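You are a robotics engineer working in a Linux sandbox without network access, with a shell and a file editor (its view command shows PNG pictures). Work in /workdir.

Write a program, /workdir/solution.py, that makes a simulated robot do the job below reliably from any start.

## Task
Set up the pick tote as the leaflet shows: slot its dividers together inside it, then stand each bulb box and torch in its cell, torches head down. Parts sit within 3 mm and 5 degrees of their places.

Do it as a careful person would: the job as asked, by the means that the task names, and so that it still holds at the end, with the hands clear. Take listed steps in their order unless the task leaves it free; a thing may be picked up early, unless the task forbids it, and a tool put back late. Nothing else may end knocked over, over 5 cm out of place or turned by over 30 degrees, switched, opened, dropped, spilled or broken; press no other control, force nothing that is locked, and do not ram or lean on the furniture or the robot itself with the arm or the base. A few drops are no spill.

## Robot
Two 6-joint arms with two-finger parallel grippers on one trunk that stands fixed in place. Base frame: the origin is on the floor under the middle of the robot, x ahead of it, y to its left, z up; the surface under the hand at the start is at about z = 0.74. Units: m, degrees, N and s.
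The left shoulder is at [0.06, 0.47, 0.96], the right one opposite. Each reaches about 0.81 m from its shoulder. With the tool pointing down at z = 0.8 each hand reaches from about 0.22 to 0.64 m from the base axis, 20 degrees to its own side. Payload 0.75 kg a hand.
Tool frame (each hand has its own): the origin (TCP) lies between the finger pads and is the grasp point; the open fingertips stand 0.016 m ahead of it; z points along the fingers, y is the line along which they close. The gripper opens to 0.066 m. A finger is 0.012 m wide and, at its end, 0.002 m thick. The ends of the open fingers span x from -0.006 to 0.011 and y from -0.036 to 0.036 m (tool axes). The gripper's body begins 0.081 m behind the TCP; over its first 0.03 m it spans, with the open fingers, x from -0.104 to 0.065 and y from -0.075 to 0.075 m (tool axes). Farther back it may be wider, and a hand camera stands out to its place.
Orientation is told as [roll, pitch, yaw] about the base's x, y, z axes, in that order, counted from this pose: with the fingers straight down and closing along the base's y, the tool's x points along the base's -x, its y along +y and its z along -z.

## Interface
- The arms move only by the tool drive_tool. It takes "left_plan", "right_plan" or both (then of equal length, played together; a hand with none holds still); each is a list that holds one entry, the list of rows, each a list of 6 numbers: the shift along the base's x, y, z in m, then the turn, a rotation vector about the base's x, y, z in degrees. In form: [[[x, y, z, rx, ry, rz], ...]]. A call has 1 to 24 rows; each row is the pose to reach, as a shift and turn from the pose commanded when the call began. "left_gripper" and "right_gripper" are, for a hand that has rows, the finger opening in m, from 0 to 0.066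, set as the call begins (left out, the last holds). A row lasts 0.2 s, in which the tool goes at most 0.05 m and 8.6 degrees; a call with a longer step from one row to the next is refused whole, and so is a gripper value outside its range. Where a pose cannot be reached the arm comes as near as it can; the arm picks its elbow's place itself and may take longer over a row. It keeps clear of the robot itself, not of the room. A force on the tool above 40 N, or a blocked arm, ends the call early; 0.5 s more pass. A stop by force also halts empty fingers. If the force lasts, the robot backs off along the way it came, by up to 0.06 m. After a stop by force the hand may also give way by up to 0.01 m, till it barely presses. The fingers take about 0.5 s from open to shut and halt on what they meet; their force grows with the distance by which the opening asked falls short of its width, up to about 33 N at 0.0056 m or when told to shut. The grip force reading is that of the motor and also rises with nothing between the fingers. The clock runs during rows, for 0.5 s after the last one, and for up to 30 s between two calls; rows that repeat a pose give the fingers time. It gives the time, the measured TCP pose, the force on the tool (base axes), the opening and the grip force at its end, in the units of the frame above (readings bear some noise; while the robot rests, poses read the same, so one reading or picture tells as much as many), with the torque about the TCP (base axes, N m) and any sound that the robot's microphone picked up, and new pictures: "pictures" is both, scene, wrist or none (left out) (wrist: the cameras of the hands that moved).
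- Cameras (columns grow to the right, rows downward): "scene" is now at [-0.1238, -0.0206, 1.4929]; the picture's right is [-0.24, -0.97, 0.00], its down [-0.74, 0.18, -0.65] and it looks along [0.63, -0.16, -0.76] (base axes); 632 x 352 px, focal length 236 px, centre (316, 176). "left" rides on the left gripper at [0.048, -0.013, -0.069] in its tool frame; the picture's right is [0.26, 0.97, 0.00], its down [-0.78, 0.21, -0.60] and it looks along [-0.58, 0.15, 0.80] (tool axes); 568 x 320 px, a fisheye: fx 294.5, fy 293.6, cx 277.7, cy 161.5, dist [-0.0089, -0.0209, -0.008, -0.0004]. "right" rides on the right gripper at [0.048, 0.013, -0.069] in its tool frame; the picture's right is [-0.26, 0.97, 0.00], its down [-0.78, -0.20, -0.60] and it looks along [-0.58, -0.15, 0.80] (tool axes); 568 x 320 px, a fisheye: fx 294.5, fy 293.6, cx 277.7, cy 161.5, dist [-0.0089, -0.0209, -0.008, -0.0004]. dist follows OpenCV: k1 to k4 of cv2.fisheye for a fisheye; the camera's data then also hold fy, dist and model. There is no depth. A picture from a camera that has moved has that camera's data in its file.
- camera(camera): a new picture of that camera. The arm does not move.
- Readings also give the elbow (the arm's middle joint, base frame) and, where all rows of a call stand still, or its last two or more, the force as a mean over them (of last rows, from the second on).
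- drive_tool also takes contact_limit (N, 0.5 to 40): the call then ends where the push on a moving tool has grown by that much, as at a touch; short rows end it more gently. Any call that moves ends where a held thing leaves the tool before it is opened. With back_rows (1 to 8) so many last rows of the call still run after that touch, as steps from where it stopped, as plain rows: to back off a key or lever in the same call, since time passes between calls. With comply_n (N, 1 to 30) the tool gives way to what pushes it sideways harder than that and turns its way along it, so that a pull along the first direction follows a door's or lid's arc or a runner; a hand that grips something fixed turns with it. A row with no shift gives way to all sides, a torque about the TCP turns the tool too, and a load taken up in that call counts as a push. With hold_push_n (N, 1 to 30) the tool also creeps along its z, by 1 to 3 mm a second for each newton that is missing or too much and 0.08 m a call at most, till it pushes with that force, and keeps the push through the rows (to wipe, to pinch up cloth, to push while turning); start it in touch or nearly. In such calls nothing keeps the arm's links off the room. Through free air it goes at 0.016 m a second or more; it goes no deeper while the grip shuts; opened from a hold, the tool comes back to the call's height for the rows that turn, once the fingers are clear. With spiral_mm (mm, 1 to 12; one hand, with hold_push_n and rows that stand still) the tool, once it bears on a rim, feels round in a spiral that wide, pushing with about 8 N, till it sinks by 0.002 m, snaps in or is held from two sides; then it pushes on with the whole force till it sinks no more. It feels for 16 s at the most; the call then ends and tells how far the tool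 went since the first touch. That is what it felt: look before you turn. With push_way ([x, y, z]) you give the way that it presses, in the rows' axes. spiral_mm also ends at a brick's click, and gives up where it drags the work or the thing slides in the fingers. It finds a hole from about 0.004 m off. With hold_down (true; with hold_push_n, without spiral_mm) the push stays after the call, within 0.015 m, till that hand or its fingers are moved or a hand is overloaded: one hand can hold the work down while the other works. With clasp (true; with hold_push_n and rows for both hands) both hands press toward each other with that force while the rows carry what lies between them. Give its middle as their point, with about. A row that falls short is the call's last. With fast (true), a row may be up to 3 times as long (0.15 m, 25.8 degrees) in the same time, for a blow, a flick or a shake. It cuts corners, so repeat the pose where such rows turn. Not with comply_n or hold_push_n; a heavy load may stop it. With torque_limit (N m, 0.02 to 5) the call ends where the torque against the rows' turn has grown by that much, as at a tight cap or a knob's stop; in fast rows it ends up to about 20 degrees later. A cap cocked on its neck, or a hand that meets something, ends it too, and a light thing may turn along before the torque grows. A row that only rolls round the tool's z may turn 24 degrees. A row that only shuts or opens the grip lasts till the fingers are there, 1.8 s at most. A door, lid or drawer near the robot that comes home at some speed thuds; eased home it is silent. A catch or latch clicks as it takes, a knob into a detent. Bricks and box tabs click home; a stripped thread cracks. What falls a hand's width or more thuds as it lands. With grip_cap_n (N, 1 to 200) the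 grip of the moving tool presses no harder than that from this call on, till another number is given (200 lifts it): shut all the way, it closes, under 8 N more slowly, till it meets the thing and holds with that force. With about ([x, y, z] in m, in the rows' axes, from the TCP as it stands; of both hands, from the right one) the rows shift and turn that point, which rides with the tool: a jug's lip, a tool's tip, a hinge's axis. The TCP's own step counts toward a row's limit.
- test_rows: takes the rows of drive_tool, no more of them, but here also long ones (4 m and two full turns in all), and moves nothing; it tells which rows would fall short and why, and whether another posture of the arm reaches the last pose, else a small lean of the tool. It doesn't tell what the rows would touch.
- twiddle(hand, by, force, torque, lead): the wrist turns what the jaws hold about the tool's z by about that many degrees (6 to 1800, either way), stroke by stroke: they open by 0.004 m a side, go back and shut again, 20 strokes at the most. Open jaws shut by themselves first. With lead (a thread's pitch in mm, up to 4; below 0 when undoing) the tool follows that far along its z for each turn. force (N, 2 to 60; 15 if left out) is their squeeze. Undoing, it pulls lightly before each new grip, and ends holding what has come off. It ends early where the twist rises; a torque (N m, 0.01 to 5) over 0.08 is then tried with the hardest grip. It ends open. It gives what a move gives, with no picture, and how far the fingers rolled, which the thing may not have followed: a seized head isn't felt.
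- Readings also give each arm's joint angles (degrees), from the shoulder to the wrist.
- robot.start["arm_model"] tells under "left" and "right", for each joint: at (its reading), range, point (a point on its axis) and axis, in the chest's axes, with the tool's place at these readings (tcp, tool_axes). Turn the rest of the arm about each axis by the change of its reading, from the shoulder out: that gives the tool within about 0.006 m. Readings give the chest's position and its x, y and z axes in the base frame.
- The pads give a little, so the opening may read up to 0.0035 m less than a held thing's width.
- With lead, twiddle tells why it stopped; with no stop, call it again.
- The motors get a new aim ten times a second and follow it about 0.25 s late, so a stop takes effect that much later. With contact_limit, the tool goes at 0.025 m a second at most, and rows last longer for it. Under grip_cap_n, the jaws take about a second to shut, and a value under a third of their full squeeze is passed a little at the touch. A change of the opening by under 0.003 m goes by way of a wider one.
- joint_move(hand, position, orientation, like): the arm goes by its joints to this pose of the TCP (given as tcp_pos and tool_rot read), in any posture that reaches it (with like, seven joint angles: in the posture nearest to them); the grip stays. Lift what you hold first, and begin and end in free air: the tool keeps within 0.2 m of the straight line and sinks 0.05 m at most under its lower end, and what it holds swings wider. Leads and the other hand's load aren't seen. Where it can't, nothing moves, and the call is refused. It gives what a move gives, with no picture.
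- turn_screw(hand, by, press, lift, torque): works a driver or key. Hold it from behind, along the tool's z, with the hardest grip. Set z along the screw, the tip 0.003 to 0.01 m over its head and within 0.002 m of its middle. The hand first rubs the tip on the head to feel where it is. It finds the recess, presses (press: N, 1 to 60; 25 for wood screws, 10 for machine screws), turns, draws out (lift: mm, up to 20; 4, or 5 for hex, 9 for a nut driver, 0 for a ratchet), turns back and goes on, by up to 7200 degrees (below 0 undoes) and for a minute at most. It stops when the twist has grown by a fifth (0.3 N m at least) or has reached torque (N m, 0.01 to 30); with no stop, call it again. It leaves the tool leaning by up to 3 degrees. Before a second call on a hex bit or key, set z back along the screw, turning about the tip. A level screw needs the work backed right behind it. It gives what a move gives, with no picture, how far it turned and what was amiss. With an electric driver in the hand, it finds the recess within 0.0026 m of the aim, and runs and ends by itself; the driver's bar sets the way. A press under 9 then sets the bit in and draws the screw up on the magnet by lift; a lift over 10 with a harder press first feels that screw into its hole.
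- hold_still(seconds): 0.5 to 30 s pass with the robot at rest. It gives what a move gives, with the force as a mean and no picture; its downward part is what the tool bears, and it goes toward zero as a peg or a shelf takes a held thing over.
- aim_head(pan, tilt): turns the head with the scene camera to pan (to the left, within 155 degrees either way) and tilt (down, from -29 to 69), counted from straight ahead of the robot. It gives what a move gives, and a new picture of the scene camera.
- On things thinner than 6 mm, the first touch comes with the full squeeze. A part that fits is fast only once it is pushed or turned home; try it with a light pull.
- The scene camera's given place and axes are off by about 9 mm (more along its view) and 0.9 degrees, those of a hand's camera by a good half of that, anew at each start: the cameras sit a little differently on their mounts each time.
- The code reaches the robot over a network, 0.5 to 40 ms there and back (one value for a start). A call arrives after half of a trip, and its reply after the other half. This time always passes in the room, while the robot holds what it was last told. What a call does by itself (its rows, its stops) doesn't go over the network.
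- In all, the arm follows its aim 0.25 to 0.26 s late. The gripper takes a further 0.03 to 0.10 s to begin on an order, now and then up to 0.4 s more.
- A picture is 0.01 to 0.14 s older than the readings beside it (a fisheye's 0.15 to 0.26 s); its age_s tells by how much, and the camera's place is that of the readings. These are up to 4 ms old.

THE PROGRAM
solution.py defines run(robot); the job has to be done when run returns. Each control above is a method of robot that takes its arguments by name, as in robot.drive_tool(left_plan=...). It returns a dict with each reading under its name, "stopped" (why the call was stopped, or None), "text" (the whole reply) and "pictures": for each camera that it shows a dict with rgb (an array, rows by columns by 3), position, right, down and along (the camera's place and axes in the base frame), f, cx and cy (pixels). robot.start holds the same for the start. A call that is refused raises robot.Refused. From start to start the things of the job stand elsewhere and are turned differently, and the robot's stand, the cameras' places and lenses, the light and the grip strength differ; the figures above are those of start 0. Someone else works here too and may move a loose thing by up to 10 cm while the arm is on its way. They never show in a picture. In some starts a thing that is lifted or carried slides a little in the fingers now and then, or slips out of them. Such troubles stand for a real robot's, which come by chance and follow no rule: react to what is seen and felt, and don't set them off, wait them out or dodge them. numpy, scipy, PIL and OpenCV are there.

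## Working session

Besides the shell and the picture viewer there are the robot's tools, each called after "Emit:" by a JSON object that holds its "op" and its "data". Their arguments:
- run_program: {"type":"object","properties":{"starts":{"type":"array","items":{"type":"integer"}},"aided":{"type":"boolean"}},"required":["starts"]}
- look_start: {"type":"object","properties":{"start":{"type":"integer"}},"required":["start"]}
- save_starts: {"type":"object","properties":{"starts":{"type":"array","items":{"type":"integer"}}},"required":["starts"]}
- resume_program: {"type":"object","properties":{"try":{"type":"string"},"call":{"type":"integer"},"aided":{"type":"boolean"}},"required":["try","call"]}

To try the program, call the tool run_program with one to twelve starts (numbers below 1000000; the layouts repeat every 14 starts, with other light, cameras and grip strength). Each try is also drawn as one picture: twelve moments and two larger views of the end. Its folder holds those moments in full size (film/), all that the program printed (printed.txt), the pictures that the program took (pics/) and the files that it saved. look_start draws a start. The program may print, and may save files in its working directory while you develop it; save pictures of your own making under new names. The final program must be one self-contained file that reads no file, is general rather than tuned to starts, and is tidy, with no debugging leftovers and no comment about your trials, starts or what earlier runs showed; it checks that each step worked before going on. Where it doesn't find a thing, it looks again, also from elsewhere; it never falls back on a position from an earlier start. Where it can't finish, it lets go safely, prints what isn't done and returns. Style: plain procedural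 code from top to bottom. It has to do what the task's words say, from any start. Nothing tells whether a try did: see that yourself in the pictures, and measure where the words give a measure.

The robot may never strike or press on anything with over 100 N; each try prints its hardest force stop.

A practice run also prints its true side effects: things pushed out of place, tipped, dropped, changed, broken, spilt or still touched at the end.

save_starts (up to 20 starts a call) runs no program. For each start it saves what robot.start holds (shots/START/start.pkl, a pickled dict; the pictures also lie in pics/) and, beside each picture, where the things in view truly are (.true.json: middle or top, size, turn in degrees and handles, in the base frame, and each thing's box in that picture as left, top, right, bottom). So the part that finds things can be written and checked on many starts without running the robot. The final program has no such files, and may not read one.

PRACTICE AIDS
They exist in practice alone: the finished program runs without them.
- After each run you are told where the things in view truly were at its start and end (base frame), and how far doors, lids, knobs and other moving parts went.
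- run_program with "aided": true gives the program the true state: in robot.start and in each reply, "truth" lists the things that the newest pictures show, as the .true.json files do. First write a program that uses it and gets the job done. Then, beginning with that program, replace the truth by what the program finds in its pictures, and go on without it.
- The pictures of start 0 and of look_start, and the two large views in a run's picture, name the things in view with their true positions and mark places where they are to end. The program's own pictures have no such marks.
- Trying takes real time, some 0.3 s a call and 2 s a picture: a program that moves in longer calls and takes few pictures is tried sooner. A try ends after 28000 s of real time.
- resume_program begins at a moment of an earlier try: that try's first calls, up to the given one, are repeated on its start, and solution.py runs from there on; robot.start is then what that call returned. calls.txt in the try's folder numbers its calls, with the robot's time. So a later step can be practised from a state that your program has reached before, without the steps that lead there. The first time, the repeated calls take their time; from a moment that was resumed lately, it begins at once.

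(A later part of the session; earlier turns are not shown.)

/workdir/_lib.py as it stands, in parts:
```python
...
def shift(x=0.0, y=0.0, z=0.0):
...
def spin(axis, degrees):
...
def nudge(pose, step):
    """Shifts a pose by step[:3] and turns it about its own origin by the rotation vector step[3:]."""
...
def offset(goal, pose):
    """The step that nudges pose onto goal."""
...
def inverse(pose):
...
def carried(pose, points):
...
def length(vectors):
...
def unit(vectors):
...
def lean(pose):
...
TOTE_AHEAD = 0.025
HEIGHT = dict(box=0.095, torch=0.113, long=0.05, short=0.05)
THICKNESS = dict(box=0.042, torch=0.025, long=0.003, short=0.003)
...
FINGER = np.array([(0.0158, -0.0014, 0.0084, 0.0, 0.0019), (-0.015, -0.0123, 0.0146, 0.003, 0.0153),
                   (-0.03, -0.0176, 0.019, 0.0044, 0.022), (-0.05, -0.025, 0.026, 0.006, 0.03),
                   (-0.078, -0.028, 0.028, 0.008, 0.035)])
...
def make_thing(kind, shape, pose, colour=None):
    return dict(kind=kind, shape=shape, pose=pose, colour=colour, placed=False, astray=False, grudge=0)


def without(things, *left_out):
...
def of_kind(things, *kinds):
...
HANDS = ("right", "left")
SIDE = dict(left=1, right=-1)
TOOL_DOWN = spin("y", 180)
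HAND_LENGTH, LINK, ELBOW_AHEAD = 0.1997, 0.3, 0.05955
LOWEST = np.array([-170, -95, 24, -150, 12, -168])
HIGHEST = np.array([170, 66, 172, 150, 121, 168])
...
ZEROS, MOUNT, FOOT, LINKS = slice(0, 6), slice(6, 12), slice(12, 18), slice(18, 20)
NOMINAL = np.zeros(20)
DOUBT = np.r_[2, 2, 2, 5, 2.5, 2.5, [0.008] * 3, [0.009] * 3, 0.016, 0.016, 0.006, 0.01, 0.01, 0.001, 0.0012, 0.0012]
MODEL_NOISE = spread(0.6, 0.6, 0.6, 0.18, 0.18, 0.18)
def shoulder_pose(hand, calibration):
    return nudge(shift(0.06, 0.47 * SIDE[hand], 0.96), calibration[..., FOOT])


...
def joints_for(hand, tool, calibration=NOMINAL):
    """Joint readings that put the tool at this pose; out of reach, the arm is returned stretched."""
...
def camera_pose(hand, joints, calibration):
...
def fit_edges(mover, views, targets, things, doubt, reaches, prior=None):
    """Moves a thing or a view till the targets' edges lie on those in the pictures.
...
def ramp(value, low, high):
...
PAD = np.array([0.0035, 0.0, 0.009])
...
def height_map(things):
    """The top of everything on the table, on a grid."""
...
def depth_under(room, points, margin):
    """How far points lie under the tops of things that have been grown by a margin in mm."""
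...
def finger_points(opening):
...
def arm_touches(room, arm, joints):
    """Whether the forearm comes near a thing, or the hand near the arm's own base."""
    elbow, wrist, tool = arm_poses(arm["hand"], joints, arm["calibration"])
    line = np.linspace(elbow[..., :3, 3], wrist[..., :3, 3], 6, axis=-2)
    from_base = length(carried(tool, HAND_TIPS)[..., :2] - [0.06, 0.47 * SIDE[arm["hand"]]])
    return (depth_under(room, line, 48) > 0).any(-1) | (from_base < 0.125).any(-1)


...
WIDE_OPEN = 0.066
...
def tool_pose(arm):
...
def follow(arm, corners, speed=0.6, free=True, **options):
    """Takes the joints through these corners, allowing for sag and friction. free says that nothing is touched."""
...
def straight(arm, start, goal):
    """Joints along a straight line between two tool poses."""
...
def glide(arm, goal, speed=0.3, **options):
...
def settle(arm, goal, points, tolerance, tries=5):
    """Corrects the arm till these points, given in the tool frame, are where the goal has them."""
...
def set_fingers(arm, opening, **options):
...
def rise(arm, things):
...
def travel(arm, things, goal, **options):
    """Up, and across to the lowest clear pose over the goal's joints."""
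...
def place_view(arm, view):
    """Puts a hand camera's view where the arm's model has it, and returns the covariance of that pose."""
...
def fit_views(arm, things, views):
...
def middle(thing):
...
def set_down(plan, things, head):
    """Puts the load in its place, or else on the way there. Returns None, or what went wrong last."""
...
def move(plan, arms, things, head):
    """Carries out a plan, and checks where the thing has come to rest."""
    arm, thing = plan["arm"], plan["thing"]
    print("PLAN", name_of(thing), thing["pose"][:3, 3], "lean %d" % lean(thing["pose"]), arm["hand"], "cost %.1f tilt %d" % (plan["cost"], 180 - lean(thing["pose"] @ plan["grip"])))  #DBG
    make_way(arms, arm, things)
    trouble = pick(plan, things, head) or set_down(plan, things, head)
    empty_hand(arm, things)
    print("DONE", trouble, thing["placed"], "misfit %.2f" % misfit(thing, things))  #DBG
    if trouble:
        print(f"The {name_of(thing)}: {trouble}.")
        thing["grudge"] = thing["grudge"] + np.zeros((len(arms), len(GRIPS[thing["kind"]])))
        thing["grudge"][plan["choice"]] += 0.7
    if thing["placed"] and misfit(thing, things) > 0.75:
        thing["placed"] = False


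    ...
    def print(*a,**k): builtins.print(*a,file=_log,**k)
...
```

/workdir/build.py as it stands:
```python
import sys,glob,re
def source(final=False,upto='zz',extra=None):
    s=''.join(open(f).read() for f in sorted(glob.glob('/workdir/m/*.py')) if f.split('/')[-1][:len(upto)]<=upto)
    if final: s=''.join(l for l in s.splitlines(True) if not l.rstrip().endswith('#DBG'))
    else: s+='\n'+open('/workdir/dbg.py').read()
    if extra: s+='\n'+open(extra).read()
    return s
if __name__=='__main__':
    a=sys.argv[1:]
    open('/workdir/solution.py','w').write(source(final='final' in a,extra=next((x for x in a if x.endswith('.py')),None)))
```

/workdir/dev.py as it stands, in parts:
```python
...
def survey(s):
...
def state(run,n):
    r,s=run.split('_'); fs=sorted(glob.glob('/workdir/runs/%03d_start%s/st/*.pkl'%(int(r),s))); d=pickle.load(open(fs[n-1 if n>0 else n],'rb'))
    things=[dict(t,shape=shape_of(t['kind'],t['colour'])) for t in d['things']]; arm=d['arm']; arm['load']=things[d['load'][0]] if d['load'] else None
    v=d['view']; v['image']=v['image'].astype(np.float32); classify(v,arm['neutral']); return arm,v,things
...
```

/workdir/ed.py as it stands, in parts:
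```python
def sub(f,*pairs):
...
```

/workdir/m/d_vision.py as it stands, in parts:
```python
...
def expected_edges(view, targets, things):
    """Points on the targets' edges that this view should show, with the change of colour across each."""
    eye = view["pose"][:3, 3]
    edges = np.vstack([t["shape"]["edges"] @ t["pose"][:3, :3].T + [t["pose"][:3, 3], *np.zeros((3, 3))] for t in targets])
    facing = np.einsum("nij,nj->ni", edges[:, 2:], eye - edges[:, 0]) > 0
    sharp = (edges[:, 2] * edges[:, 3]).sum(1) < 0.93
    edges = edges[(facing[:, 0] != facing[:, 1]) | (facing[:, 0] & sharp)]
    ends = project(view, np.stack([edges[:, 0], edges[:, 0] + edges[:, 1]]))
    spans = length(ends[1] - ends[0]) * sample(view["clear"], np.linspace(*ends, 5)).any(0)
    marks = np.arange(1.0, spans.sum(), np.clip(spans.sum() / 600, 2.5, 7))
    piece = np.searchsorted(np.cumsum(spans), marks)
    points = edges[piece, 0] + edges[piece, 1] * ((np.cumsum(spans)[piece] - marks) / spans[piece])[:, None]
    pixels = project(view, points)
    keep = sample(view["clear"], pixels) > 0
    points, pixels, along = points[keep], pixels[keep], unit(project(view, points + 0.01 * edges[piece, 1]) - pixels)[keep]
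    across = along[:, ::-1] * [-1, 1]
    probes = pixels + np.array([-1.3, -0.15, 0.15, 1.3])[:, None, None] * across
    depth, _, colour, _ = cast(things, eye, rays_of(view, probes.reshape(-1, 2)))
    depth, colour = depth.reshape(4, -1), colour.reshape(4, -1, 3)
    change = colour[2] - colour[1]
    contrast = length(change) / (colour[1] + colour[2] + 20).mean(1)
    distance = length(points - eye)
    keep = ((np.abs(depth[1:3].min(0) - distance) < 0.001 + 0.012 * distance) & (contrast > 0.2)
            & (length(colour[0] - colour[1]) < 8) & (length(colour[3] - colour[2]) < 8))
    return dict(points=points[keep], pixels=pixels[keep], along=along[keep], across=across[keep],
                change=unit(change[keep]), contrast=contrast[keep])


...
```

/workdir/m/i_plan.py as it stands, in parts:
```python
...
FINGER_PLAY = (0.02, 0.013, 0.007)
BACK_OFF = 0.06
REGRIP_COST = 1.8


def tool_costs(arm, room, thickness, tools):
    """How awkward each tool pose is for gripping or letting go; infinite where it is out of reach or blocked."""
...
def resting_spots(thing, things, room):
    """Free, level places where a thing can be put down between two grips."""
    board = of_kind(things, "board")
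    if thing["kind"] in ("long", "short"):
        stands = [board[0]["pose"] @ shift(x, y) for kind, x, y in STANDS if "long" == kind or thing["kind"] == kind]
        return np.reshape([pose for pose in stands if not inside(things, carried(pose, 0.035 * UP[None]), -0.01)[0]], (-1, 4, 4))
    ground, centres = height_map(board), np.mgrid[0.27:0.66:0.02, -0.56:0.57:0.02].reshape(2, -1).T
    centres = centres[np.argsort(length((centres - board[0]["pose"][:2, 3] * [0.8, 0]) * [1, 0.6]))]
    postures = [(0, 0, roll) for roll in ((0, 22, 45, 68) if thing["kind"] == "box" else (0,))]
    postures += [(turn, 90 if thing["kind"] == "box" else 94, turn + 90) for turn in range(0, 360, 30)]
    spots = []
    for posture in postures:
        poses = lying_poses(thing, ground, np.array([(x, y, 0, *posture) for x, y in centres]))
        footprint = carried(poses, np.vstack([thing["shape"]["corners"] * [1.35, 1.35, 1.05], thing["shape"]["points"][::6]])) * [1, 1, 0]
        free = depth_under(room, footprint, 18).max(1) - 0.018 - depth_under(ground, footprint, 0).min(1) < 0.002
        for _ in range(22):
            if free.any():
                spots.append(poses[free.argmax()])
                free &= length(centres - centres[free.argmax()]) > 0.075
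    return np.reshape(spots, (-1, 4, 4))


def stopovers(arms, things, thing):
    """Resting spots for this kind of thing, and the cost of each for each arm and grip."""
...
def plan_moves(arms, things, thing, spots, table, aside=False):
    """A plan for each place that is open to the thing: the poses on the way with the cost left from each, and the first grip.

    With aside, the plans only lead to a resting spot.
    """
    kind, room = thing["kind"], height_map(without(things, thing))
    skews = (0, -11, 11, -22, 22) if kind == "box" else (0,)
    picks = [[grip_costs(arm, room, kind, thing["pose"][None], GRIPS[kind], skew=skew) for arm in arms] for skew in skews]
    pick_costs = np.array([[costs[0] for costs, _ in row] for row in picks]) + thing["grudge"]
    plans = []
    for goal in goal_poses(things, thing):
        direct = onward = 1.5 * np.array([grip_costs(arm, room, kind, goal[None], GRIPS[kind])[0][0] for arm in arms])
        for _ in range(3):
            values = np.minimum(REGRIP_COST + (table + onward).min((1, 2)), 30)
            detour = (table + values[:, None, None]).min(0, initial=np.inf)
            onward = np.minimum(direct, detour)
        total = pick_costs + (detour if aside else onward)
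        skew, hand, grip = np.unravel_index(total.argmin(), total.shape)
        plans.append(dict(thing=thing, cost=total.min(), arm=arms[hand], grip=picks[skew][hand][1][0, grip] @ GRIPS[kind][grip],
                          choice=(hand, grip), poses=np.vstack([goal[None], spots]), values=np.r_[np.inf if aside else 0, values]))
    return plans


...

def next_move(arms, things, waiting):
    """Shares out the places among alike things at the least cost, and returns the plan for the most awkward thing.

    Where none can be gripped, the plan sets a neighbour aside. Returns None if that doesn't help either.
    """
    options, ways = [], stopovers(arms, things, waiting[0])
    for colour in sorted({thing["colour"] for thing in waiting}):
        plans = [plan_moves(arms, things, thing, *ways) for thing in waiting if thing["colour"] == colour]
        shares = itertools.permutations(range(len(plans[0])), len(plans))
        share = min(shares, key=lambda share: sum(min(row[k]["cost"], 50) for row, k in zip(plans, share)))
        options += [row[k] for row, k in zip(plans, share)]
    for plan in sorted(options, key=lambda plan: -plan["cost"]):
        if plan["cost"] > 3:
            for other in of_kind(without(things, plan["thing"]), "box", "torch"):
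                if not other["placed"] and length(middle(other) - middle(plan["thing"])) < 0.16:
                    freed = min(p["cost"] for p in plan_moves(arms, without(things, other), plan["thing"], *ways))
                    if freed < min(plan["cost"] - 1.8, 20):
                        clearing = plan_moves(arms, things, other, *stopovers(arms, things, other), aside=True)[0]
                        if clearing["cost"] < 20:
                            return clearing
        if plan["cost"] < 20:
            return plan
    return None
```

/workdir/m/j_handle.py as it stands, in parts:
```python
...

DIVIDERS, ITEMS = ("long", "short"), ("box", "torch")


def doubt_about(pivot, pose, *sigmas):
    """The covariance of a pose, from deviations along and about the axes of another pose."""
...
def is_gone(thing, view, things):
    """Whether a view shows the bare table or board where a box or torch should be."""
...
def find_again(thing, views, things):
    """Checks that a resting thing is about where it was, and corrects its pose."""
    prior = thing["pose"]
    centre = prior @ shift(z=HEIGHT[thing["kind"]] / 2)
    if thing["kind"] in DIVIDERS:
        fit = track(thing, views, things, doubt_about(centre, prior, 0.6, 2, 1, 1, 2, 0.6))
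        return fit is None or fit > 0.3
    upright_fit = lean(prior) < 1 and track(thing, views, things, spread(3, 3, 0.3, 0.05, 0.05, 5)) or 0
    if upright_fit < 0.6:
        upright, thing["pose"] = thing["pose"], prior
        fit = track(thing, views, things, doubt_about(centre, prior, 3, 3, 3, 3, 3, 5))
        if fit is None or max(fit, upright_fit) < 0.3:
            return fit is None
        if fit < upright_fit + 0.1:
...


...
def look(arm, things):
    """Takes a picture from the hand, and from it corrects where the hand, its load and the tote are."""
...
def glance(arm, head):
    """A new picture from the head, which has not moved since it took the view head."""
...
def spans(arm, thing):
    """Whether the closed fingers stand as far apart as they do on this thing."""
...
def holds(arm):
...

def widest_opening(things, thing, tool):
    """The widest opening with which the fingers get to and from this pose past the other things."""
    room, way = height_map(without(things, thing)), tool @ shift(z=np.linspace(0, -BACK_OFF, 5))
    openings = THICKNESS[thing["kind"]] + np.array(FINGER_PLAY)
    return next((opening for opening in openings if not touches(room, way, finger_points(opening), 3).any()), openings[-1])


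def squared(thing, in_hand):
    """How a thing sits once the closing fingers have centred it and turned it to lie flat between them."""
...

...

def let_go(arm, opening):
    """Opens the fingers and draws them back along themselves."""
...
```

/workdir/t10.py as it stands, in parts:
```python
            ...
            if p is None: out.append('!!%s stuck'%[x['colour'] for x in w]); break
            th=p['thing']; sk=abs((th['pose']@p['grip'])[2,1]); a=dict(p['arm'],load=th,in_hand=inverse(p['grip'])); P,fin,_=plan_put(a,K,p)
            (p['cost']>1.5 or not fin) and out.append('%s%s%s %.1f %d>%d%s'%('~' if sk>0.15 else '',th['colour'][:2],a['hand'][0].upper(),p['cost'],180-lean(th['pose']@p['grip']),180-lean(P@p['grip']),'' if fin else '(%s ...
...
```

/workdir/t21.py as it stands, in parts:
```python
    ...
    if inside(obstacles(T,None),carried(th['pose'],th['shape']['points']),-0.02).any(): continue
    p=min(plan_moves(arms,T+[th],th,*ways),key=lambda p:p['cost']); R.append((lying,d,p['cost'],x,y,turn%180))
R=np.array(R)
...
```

View /workdir/view/a.png

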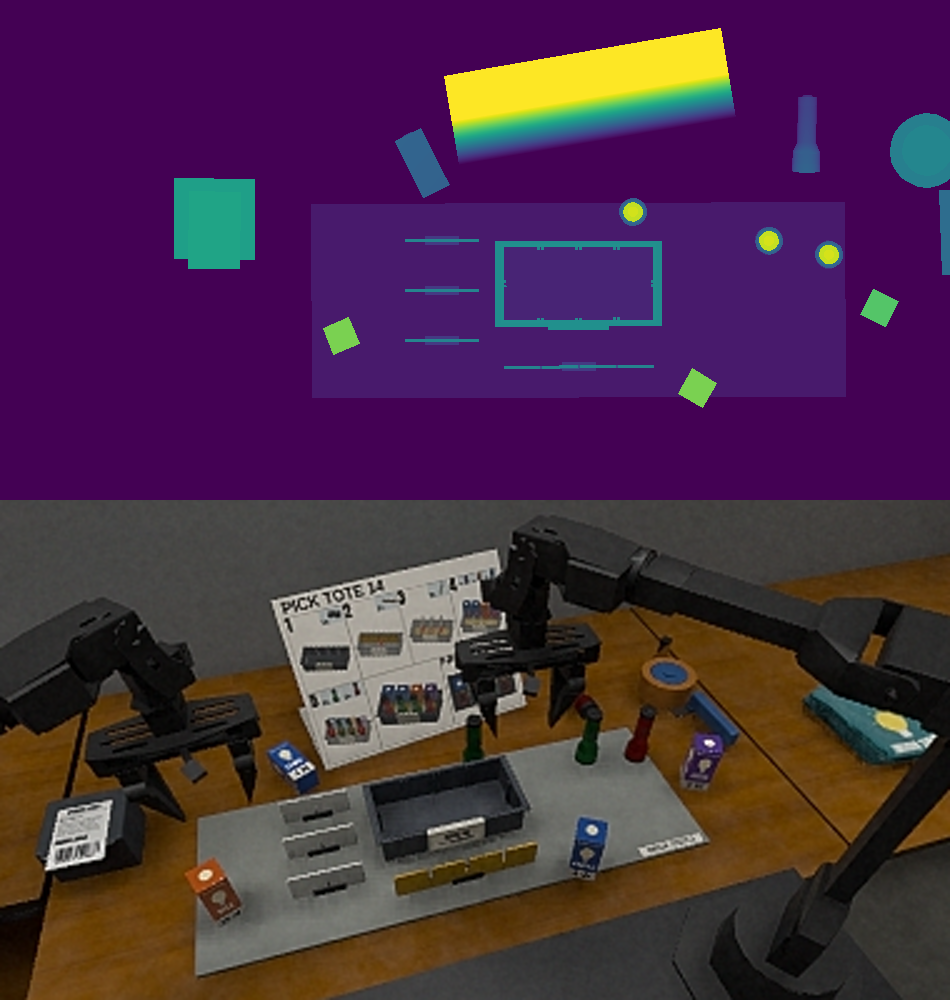

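```bash
cd /workdir && cat > e2.py <<'EOF'
from ed import sub
s=open('m/i_plan.py').read()
a=s.index('def next_move')
s=s[:a]+'''def plan_clearing(arms, things, plan, ways):
    """A plan that sets aside a neighbour which is in the way of another plan; None if there is none."""
    thing = plan["thing"]
    for other in of_kind(without(things, thing), *ITEMS):
        if not other["placed"] and length(middle(other) - middle(thing)) < 0.2:
            rest = without(things, other)
            freed = min(p["cost"] for p in plan_moves(arms, rest, thing, *ways))
            if freed < min(plan["cost"] - 1.8, HOPELESS) or plan["cost"] > HOPELESS and plan_drag(arms, rest, thing, ways):
                clearing = plan_moves(arms, things, other, *stopovers(arms, things, other), aside=True)[0]
                if clearing["cost"] < HOPELESS:
                    return clearing
    return None


def plan_drag(arms, things, thing, ways):
    """A plan that draws a lying thing, under the fingertips, toward where it can be gripped; None if there is none."""
    if lean(thing["pose"]) < 60 or thing["drags"] >= 4:
        return None
    others = without(things, thing)
    room, top, points = height_map(others), height_map([thing]), carried(thing["pose"], thing["shape"]["points"])
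    allowed = np.maximum(depth_under(room, points, 4), 0.004) + 0.003
    yaw, tilt = np.array(list(itertools.product(range(0, 360, 12), (15, 25, 35, 43, 51, -15, -25, -35, -43, -51)))).T
    slanted = spin("z", yaw) @ spin("y", tilt) @ TOOL_DOWN @ shift(-PAD[0], 0, -FINGER[0, 0])
    plans = []
    for reach, turn in itertools.product((0.05, 0.1, 0.15, 0.2), range(0, 360, 15)):
        way = spin("z", turn)[:3, 0] * reach
        gains = [length(middle(thing) - SHOULDER[hand]) - length(middle(thing) + way - SHOULDER[hand]) for hand in HANDS]
        if max(gains) < 0.025 or (depth_under(room, points + np.linspace(0, way, 20)[:, None], 4) > allowed).any():
            continue
        onward = min(p["cost"] for p in plan_moves(arms, others, dict(thing, pose=shift(*way) @ thing["pose"]), *ways))
        tools = shift(*(middle(thing) - 0.01 * unit(way) * (thing["kind"] == "box"))) @ slanted
        tools = shift(z=depth_under(top, carried(tools, finger_points(DRAG_OPENING)), 0).max(1)) @ tools
        for arm, gain in zip(arms, gains):
            costs = sum(tool_costs(arm, room, DRAG_OPENING - FINGER_PLAY[0], shift(*step) @ tools) for step in (0 * way, way))
            plans.append(dict(thing=thing, arm=arm, grip=inverse(thing["pose"]) @ tools[costs.argmin()], way=way,
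                              cost=costs.min() + min(onward, 10) + 12 * (reach - gain) + 100 * (gain < 0.025)))
    return min((plan for plan in plans if plan["cost"] < HOPELESS), key=lambda plan: plan["cost"], default=None)


def next_move(arms, things, waiting):
    """Shares out the places among alike things at the least cost, and returns the plan for the most awkward thing, or None."""
    options, ways = [], stopovers(arms, things, waiting[0])
    for colour in sorted({thing["colour"] for thing in waiting}):
        plans = [plan_moves(arms, things, thing, *ways) for thing in waiting if thing["colour"] == colour]
        shares = itertools.permutations(range(len(plans[0])), len(plans))
        share = min(shares, key=lambda share: sum(min(row[k]["cost"], 50) for row, k in zip(plans, share)))
        options += [row[k] for row, k in zip(plans, share)]
    for plan in sorted(options, key=lambda plan: -plan["cost"]):
        first = plan["cost"] > HOPELESS and plan_drag(arms, things, plan["thing"], ways)
        first = first or plan["cost"] > 3 and plan_clearing(arms, things, plan, ways)
        if first or plan["cost"] < HOPELESS:
            return first or plan
    return None
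'''
s=s.replace('REGRIP_COST = 1.8\n','REGRIP_COST, HOPELESS = 1.8, 20\nDRAG_OPENING, DRAG_DEPTH = 0.02, 0.009\n')
s=s.replace('''choice=(hand, grip), poses=np.vstack([goal[None], spots]), values=np.r_[np.inf if aside else 0, values]))''','''choice=(hand, grip), poses=np.vstack([goal[None], spots]), values=np.r_[np.inf if aside else 0, values],
                          way=None))''')
s=s.replace('thing["kind"] in ("long", "short")','thing["kind"] in DIVIDERS')
open('m/i_plan.py','w').write(s)
sub('b','astray=False, grudge=0)','astray=False, grudge=0, drags=0)','HEIGHT = dict(','DIVIDERS, ITEMS = ("long", "short"), ("box", "torch")\nHEIGHT = dict(')
sub('c','''    return nudge(shift(0.06, 0.47 * SIDE[hand], 0.96), calibration[..., FOOT])''','''    return nudge(shift(*SHOULDER[hand]), calibration[..., FOOT])''',
'TOOL_DOWN =','SHOULDER = {hand: np.array([0.06, 0.47 * side, 0.96]) for hand, side in SIDE.items()}\nTOOL_DOWN =')
sub('e','[0.06, 0.47 * SIDE[arm["hand"]]])','SHOULDER[arm["hand"]][:2])')
s=open('m/j_handle.py').read()
s=s.replace('''DIVIDERS, ITEMS = ("long", "short"), ("box", "torch")


''','')
a=s.index('def squared'); b=s.index('def let_go')
s=s[:a]+'''def squared(thing, in_hand, opening):
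    """How a thing sits once the closing fingers have centred it and, as far as their opening tells, turned it flat between them."""
    side = np.abs(in_hand[1, :2]).argmax()
    across = in_hand[:3, side] * np.sign(in_hand[1, side])
    if thing["kind"] == "torch":
        across = unit(np.array([0, 1, 0]) - in_hand[1, 2] * in_hand[:3, 2])
    turn = np.cross(across, [0, 1, 0]) * ramp(opening - THICKNESS[thing["kind"]], 0.006, 0.0015)
    held = shift(*(in_hand[:3, 3] + in_hand[:3, 2] * ((PAD - in_hand[:3, 3]) @ in_hand[:3, 2])))
    return shift(y=-held[1, 3]) @ nudge(held, np.r_[0, 0, 0, turn]) @ inverse(held) @ in_hand


def travel_over(arm, things, tool, **options):
    return travel(arm, things, np.clip(joints_for(arm["hand"], tool, arm["calibration"]), LOWEST, HIGHEST), **options)


def reach_for(plan, things, head):
    """Brings the open fingers to a thing, by sight. Returns None, or what went wrong."""
    arm, thing, grip = plan["arm"], plan["thing"], plan["grip"]
    fingers = arm["hand"] + "_gripper"
    travel_over(arm, things, thing["pose"] @ grip @ shift(z=-BACK_OFF), **{fingers: WIDE_OPEN})
    views, overview = [look(arm, things)], glance(arm, head)
    for item in of_kind(things, *ITEMS):
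        item["astray"] = is_gone(item, overview, things) or is_gone(item, views[0], things)
    if any(item["astray"] for item in things):
        return "something was moved"
    for back in (BACK_OFF, 0.025):
        if not find_again(thing, views, things):
            thing["astray"] = True
            return "it is not where it was"
        tool, width = thing["pose"] @ grip, THICKNESS[thing["kind"]] if plan["way"] is None else DRAG_OPENING - FINGER_PLAY[0]
        if not np.isfinite(tool_costs(arm, height_map(without(things, thing)), width, tool[None])[0]):
            return "the way to it is blocked"
        glide(arm, tool @ shift(z=-back), 0.25, **{fingers: widest_opening(things, thing, tool, width)})
        if back == BACK_OFF:
            views.append(look(arm, things))
    settle(arm, tool @ shift(z=-back), PAD[None], 0.0015)
    glide(arm, tool, 0.15, free=plan["way"] is None)
    if plan["way"] is None:
        settle(arm, tool, PAD[None], 0.0015, 3)
    return None


def drag(plan, things):
    """Presses the fingertips lightly on a thing and draws it along. Returns None, or what went wrong."""
    arm, thing = plan["arm"], plan["thing"]
    start = thing["pose"] @ plan["grip"]
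    end = shift(*plan["way"]) @ start
    corners = [start, shift(z=-DRAG_DEPTH) @ start, shift(z=-DRAG_DEPTH) @ end, shift(z=0.015) @ end, end @ shift(z=-BACK_OFF)]
    follow(arm, np.vstack([straight(arm, a, b) for a, b in zip(corners, corners[1:])]), 0.12, free=False)
    set_fingers(arm, WIDE_OPEN)
    thing["pose"], thing["drags"] = shift(*plan["way"]) @ thing["pose"], thing["drags"] + 1
    thing["astray"] = not find_again(thing, [look(arm, things)], things)
    return None


def pick(plan, things):
    """Grips and lifts the thing between the fingers. Returns None, or what went wrong."""
    arm, thing = plan["arm"], plan["thing"]
    opening = min(arm["opening"], WIDE_OPEN)
    set_fingers(arm, 0)
    print("   gripped", arm["opening"], arm["reply"][arm["hand"] + "_gripper_force"], (offset(tool_pose(arm), thing["pose"] @ plan["grip"]) * U).round(1))  #DBG
    if not spans(arm, thing):
        let_go(arm, opening)
        thing["astray"] = True
        return "the fingers missed it"
    arm["load"], thing["placed"] = thing, False
    arm["in_hand"] = squared(thing, inverse(tool_pose(arm)) @ thing["pose"], arm["opening"])
    glide(arm, shift(z=0.025) @ tool_pose(arm), 0.15, free=False)
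    rise(arm, things)
    look(arm, things)
    return None if holds(arm) else "it slipped out"


'''+s[b:]
open('m/j_handle.py','w').write(s)
sub('j','''def widest_opening(things, thing, tool):''','''def widest_opening(things, thing, tool, width=None):''',
'''    openings = THICKNESS[thing["kind"]] + np.array(FINGER_PLAY)''','''    openings = (THICKNESS[thing["kind"]] if width is None else width) + np.array(FINGER_PLAY)''')
sub('k','''    trouble = pick(plan, things, head) or set_down(plan, things, head)
''','''    trouble = reach_for(plan, things, head)
    if plan["way"] is not None:
        thing["drags"] += 1
        if not trouble:
            drag(plan, things)
        return
    trouble = trouble or pick(plan, things) or set_down(plan, things, head)
''','''(plan["cost"], 180 - lean(thing["pose"] @ plan["grip"])))''','''(plan["cost"], 180 - lean(thing["pose"] @ plan["grip"])), "slant %.2f" % (thing["pose"] @ plan["grip"])[2, 1], plan["way"])''')
sub('j','''    thing["pose"], thing["drags"] = shift(*plan["way"]) @ thing["pose"], thing["drags"] + 1
    thing["astray"] = not find_again(thing, [look(arm, things)], things)
    return None
''','''    thing["pose"] = shift(*plan["way"]) @ thing["pose"]
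    thing["astray"] = not find_again(thing, [look(arm, things)], things)
''','draws it along. Returns None, or what went wrong.','draws it along.')
sub('i','thing["drags"] >= 4','thing["drags"] >= 5')
EOF
python3 e2.py
python3 - <<'EOF'
s=open('/workdir/t10.py').read()
s=s.replace("            th=p['thing']; sk","            if p['way'] is not None:\n                th=p['thing']; out.append('DRAG %s %s %s %.1f tilt %d'%(th['colour'],p['arm']['hand'],p['way'],p['cost'],180-lean(th['pose']@p['grip']))); th['pose']=shift(*p['way'])@th['pose']; th['drags']+=1; continue\n            th=p['thing']; sk")
open('/workdir/t10.py','w').write(s)
s=open('/workdir/t21.py').read()
s=s.replace("R.append((lying,d,p['cost'],x,y,turn%180))","p=p if p['cost']<20 else plan_drag(arms,T+[th],th,ways) or p; R.append((lying,d,p['cost'],x,y,turn%180))").replace('<150','<90')
open('/workdir/t21.py','w').write(s)
s=open('/workdir/dev.py').read()
s=s.replace("things=[dict(t,shape=","things=[dict(t,drags=0,shape=")
open('/workdir/dev.py','w').write(s)
EOF
(OMP_NUM_THREADS=1 python3 t21.py box > /tmp/o1 & sleep 3; OMP_NUM_THREADS=1 python3 t10.py 20 > /tmp/o2;  OMP_NUM_THREADS=1 python3 t21.py torch >> /tmp/o2; wait); cat /tmp/o1 /tmp/o2
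```

```text
stop 3.7s 348
standing d0.64: 8/8 d0.67: 11/11 d0.70: 6/6 d0.73: 5/5 time 66
lying d0.64: 13/13 d0.67: 18/18 d0.70: 14/16 d0.73: 3/13 time 66
1 0.66 0.08 148
20 51s whR 2.2 32>32 | DRAG blue left [0.  0.1 0. ] 9.1 tilt 51 | ~blL 6.4 26>26(lie) | orL 2.1 0>0(st) | ~reR 3.9 21>20(lie)
stop 3.4s 283
standing d0.64: 6/6 d0.67: 10/10 d0.70: 11/11 d0.73: 2/3 time 73
lying d0.64: 11/11 d0.67: 18/18 d0.70: 10/15 d0.73: 1/16 time 73
1 0.64 0.06 41 | 1 0.66 0.08 148 | 1 0.62 -0.01 92 | 1 0.64 0.04 122
```

```bash
cd /workdir && cat t8.py; cat > t23.py <<'EOF'
from dev import *
log=[]; L.print=lambda *a,**k: log.append(' '.join(map(str,a)))
for s in map(int,sys.argv[1:]):
    lg,K,V=survey(s); t=time.time()
    for h in HANDS:
        a=dict(lg[h]); old=a['calibration']; a.update(calibration=NOMINAL,sights=[],mounts=[],doubt=np.diag(DOUBT**2),fix=np.eye(4),load=None); log.clear()
        vs=[dict(v,clear=np.ones_like(v['clear'])) for v in a['views']]
        ok=fit_views(a,K,vs); J=np.array([v['joints'] for v in vs]); o=offset(camera_pose(h,J,a['calibration']),camera_pose(h,J,old))*U
        print(s,h,ok,log[0].split('[')[0],' '.join(l[l.index('[('):l.index(')]')+2][-11:]+l[-5:][0] for l in log[1:]),np.abs(o).max(0).round(1),'%.0fs'%(time.time()-t))
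EOF
(OMP_NUM_THREADS=1 python3 t23.py 14 15 16 17 18 > /tmp/o1 & sleep 3; OMP_NUM_THREADS=1 python3 t23.py 20 21 22 23 24 > /tmp/o2; wait); cat /tmp/o1 /tmp/o2
```

```text
from dev import *
for s in map(int,sys.argv[1:]):
    log,K,V=survey(s); t=time.time()
    with contextlib.redirect_stdout(open(f'view/o{s}.txt','w')):
        K+=find_surroundings(V[0],K); items=make_items(); find_items(items,V,K)
    print(s,'%.0fs'%(time.time()-t),' | '.join(compare(s,K,items)))
    pickle.dump([(k['kind'],k['colour'],k['pose']) for k in K],open(f'view/k{s}.pkl','wb'))
14 right True fingers right 154 154  (191, 342)]  (276, 350)]  (295, 335)]  (229, 301)]  (327, 360)]  (235, 284)]  (198, 249)]  [0.8 0.9 0.8 0.1 0.1 0.1] 2s
14 left True fingers left 146 146  (401, 497)]  (274, 369)]  (324, 385)]  (322, 456)]  (295, 332)]  (106, 156)]  (203, 272)]  [0.5 0.3 1.1 0.  0.1 0. ] 5s
15 right True fingers right 170 170  (243, 269)]  (412, 457)]  (224, 292)]  (247, 294)]  (185, 212)]  (101, 128)]F (156, 203)]  (102, 129)]  [0.2 0.2 0.3 0.  0.  0. ] 2s
15 left True fingers left 186 186  (383, 467)]  (248, 306)]  (341, 362)]  (375, 435)]  (359, 412)]  (158, 186)]  (228, 263)]  [0.1 0.2 0.3 0.  0.  0. ] 5s
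16 right True fingers right 153 153  (339, 396)]  (227, 347)]  (308, 323)]  (367, 397)]  (196, 232)]  (152, 194)]  (262, 293)]  [0.1 0.2 0.2 0.  0.  0. ] 2s
16 left True fingers left 162 162  (325, 382)]  (438, 474)]  (294, 341)]  (276, 321)]  (332, 391)]  (164, 207)]  (253, 277)]  [0.1 0.2 0.4 0.  0.1 0. ] 4s
17 right True fingers right 165 165  (394, 467)]  (338, 401)]  (361, 420)]  (387, 473)]  (224, 281)]  (295, 324)]  (177, 198)]  [0.2 0.2 0.2 0.  0.1 0. ] 2s
17 left True fingers left 181 181  (390, 478)]  (279, 345)]  (314, 379)]  (327, 405)]  (223, 273)]  (152, 217)]  (150, 200)]  [0.1 0.2 0.2 0.  0.  0. ] 5s
18 right True fingers right 161 164  (313, 349)]  (420, 474)]  (416, 476)]  (253, 300)]  (179, 233)]  (124, 150)]F (172, 189)]  (121, 150)]F [0.3 0.4 0.7 0.1 0.1 0. ] 3s
18 left True fingers left 157 157  (314, 360)]  (345, 410)]  (346, 386)]  (349, 376)]  (326, 390)]  (172, 209)]  (160, 230)]  [1.5 2.7 1.2 0.2 0.2 0.2] 5s
20 right True fingers right 160 160  (204, 258)]  (322, 384)]  (183, 269)]  (248, 313)]  (278, 297)]   (97, 135)]F (122, 162)]   (97, 135)]F [0.1 0.2 0.2 0.1 0.  0. ] 3s
20 left True fingers left 184 185  (334, 423)]  (333, 382)]  (292, 383)]  (330, 381)]  (112, 162)]F (250, 316)]  (113, 162)]  [0.2 0.3 0.2 0.  0.  0. ] 6s
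21 right True fingers right 177 177  (103, 249)]F (395, 448)]  (248, 274)]  (254, 297)]  (161, 184)]  (124, 145)]F (150, 173)]F (205, 238)]  (129, 144)]F (150, 167)]  [0.2 0.6 0.3 0.1 0.1 0. ] 3s
21 left True fingers left 168 168  (339, 447)]  (283, 347)]  (343, 386)]  (287, 356)]  (265, 352)]  (261, 294)]  (211, 229)]  [0.3 0.2 0.1 0.  0.  0. ] 5s
22 right True fingers right 165 165  (264, 292)]  (397, 452)]  (300, 347)]  (365, 424)]  (138, 212)]  (108, 140)]  (195, 217)]  [0.1 0.2 0.2 0.  0.  0. ] 2s
22 left True fingers left 159 159  (312, 355)]  (347, 402)]  (388, 429)]  (425, 484)]  (359, 415)]  (193, 236)]  (226, 250)]  [0.2 0.3 0.1 0.  0.1 0. ] 4s
23 right True fingers right 172 172  (218, 254)]  (428, 499)]  (425, 476)]  (320, 380)]  (193, 229)]  (130, 138)]F (168, 183)]  (129, 137)]  [2.9 5.  1.  0.2 0.2 0.1] 3s
23 left True fingers left 155 155  (360, 422)]  (290, 331)]  (309, 340)]  (326, 338)]  (303, 350)]  (126, 207)]  (156, 193)]  [0.2 0.1 0.2 0.  0.  0. ] 4s
24 right True fingers right 166 166  (295, 375)]  (365, 444)]  (279, 358)]  (255, 328)]  (215, 251)]  (184, 229)]  (149, 187)]  [0.2 0.2 0.2 0.  0.  0.1] 2s
24 left True fingers left 148 148  (321, 411)]  (382, 463)]  (427, 474)]  (389, 474)]  (304, 361)]  (168, 204)]  (177, 267)]  [0.2 0.2 0.2 0.  0.1 0. ] 4s
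```

```bash
cd /workdir && sed -i 's|np.clip(spans.sum() / 600, 2.5, 7)|np.clip(spans.sum() / 800, 2.5, 5)|' m/d_vision.py && sed -i 's/np.abs(o).max(0).round(1)/length(o[:,:3]).round(1)/; s/log\[0\].split(.\[.)\[0\],//' t23.py && (OMP_NUM_THREADS=1 python3 t23.py 14 15 17 18 25 > /tmp/o1 & sleep 3; OMP_NUM_THREADS=1 python3 t23.py 20 21 22 23 24 > /tmp/o2; wait); cat /tmp/o1 /tmp/o2 | sed 's/[()]//g; s/\]  / /g; s/, /\//g'
```

```text
14 right True 209/467 379/483 429/476 317/427 451/498 258/309 262/322 [0.4 0.5 0.1 0.7 0.3 1.3 1.1] 2s
14 left True 551/674 394/516 448/538 459/655 420/474 146/213 284/396 [0.1 0.1 0.1 0.2 0.5 0.7 1. ] 5s
15 right True 343/375 570/641 312/402 350/407 251/289 145/186 223/283 [0.2 0.1 0.1 0.1 0.1 0.2 0.2] 2s
15 left True 534/647 352/437 480/515 535/620 505/575 225/267 310/354 [0.1 0.2 0.2 0.1 0.1 0.1 0.3] 4s
17 right True 471/648 479/560 516/599 527/650 322/393 318/346 244/275 [0.1 0.1 0.1 0.2 0.1 0.2 0.2] 2s
17 left True 536/662 382/493 423/526 474/570 309/368 223/311 208/280 [0.1 0.1 0.2 0.1 0.1 0.3 0.4] 5s
18 right True 440/491 563/645 598/677 358/426 234/322 171/203 228/252 [0.2 0.2 0.1 0.1 0.1 0.2 0.2] 3s
18 left True 443/513 467/562 495/551 479/517 450/543 240/304 221/328 [3.1 0.4 1.  1.5 0.8 3.3 1.6] 6s
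25 right True 347/403 494/617 235/319 356/432 322/378 200/275 196/248 [0.3 0.3 0.2 0.3 0.2 0.5 0.5] 2s
25 left True 278/400 451/505 576/663 543/629 460/510 235/279 327/408 [0.1 0.  0.1 0.1 0.  0.1 0.1] 5s
20 right True 285/359 450/538 256/381 342/434 365/393 133/197]F 166/227 128/189 [0.1 0.1 0.2 0.1 0.2 0.1 0.2] 3s
20 left True 478/608 455/538 411/543 446/533 154/223 336/433 [0.1 0.1 0.1 0.  0.2 0.3] 6s
21 right True 173/340]F 539/621 355/388 341/410 227/258 163/185 201/227 289/333 [0.2 0.1 0.2 0.1 0.1 0.1 0.1] 3s
21 left True 468/623 394/494 480/532 399/506 374/492 357/394 286/313 [0.1 0.2 0.1 0.1 0.1 0.3 0. ] 5s
22 right True 382/430 544/619 422/491 514/584 189/293 161/215 195/217 [0.2 0.2 0.1 0.2 0.1 0.1 0.2] 1s
22 left True 448/507 490/573 544/606 584/658 495/582 257/320 319/359 [0.4 0.1 0.2 0.2 0.  0.3 0.5] 3s
23 right True 300/355 603/704 604/683 444/534 240/294 168/178 222/240 [5.1 1.9 5.1 1.1 4.8 1.6 0.4] 2s
23 left True 108/578]F 410/459 423/471 457/478 429/491 189/299 220/278 503/594 [0.1 0.1 0.2 0.1 0.2 0.2 0.2] 4s
24 right True 249/513 505/619 378/495 351/458 286/337 217/269 197/254 [0.1 0.  0.3 0.  0.2 0.3 0.3] 2s
24 left True 445/563 549/659 601/676 537/661 423/504 230/291 250/368 [0.2 0.2 0.3 0.1 0.2 0.2 0.3] 5s
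```

```bash
cd /workdir && cat >> t23.py <<'EOF'
        if length(o[:,:3]).max()>1.2:
            for cal in (a['calibration'],old):
                b=dict(a,calibration=cal,sights=list(a['sights'])); out=[]
                for v in vs:
                    place_view(b,v); p=v['pose']; ag,ex,_=fit_edges(v,[v],K[1:],K,MODEL_NOISE*4,(2,2)); out.append('%d%% %.1f'%(100*ag/ex,length(offset(v['pose'],p)[:3])*1e3))
                print('    ',out)
EOF
OMP_NUM_THREADS=1 python3 t23.py 14 18 23 | grep -A2 "right\|left" | cut -c1-120 | grep "    "
```

```text
     ['78% 0.4', '78% 0.6', '90% 0.6', '76% 0.2', '90% 0.1', '83% 0.5', '82% 0.7']
     ['79% 0.6', '77% 0.3', '89% 0.4', '74% 0.3', '89% 0.2', '82% 1.3', '80% 1.0']
     ['86% 0.7', '83% 0.2', '90% 0.5', '91% 0.1', '81% 0.9', '81% 0.7', '70% 0.6']
     ['85% 2.0', '83% 0.4', '89% 0.8', '92% 0.9', '78% 0.2', '79% 0.8', '71% 0.8']
     ['81% 0.4', '86% 0.2', '89% 0.7', '84% 0.4', '84% 0.6', '93% 0.2', '92% 0.3']
     ['71% 1.2', '85% 1.5', '66% 1.5', '84% 1.2', '63% 2.2', '94% 0.6', '94% 0.3']
```

```bash
cd /workdir && (OMP_NUM_THREADS=1 python3 t8.py 14 15 16 17 18 > /tmp/o1 & sleep 3; OMP_NUM_THREADS=1 python3 t8.py 20 21 22 23 24 25 > /tmp/o2; wait); cat /tmp/o1 /tmp/o2 | sed 's/ f0.0//g; s/ y0//g; s/ t0\/0//g'; python3 build.py && python3 -c "import solution"
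```

```text
14 14s blu 1mm | blu 1mm | ora 1mm | pur 3mm t19/17 | red 3mm | gre 2mm | gre 4mm t95/93 | red 1mm
15 8s blu 1mm | blu 0mm | ora 1mm | pur 1mm | red 1mm | gre 1mm | gre 1mm t77/77 | red 1mm
16 10s blu 1mm t90/88 | blu 1mm t90/89 | ora 1mm | pur 1mm | red 1mm | gre 1mm | gre 1mm | red 1mm
17 8s blu 1mm | blu 1mm | ora 1mm | pur 1mm t83/82 | red 1mm | gre 2mm t95/94 | gre 1mm | red 4mm t95/90
18 11s blu 1mm | blu 1mm y-1 | ora 1mm t90/90 | pur 1mm | red 0mm | gre 0mm | gre 1mm | red 1mm
20 9s blu 1mm | blu 2mm t90/89 | ora 1mm y-1 | pur 1mm | red 1mm | gre 1mm | gre 1mm | red 1mm t95/94
21 8s blu 0mm t90/89 | blu 1mm | ora 2mm t90/89 | pur 1mm | red 4mm t95/93 | gre 1mm t77/76 | gre 1mm | red 2mm
22 9s blu 1mm | blu 0mm t19/19 | ora 1mm | pur 0mm | red 0mm | gre 0mm | gre 1mm | red 1mm t95/93
23 8s blu 0mm t90/89 | blu 1mm | ora 0mm | pur 2mm t90/89 | red 1mm | gre 0mm | gre 1mm | red 1mm
24 12s blu 1mm | blu 0mm | ora 1mm | pur 1mm | red 1mm | gre 0mm | gre 1mm t95/95 | red 0mm
25 9s blu 1mm | blu 1mm | ora 1mm t57/56 | pur 1mm t41/40 | red 0mm | gre 1mm | gre 1mm | red 1mm
```

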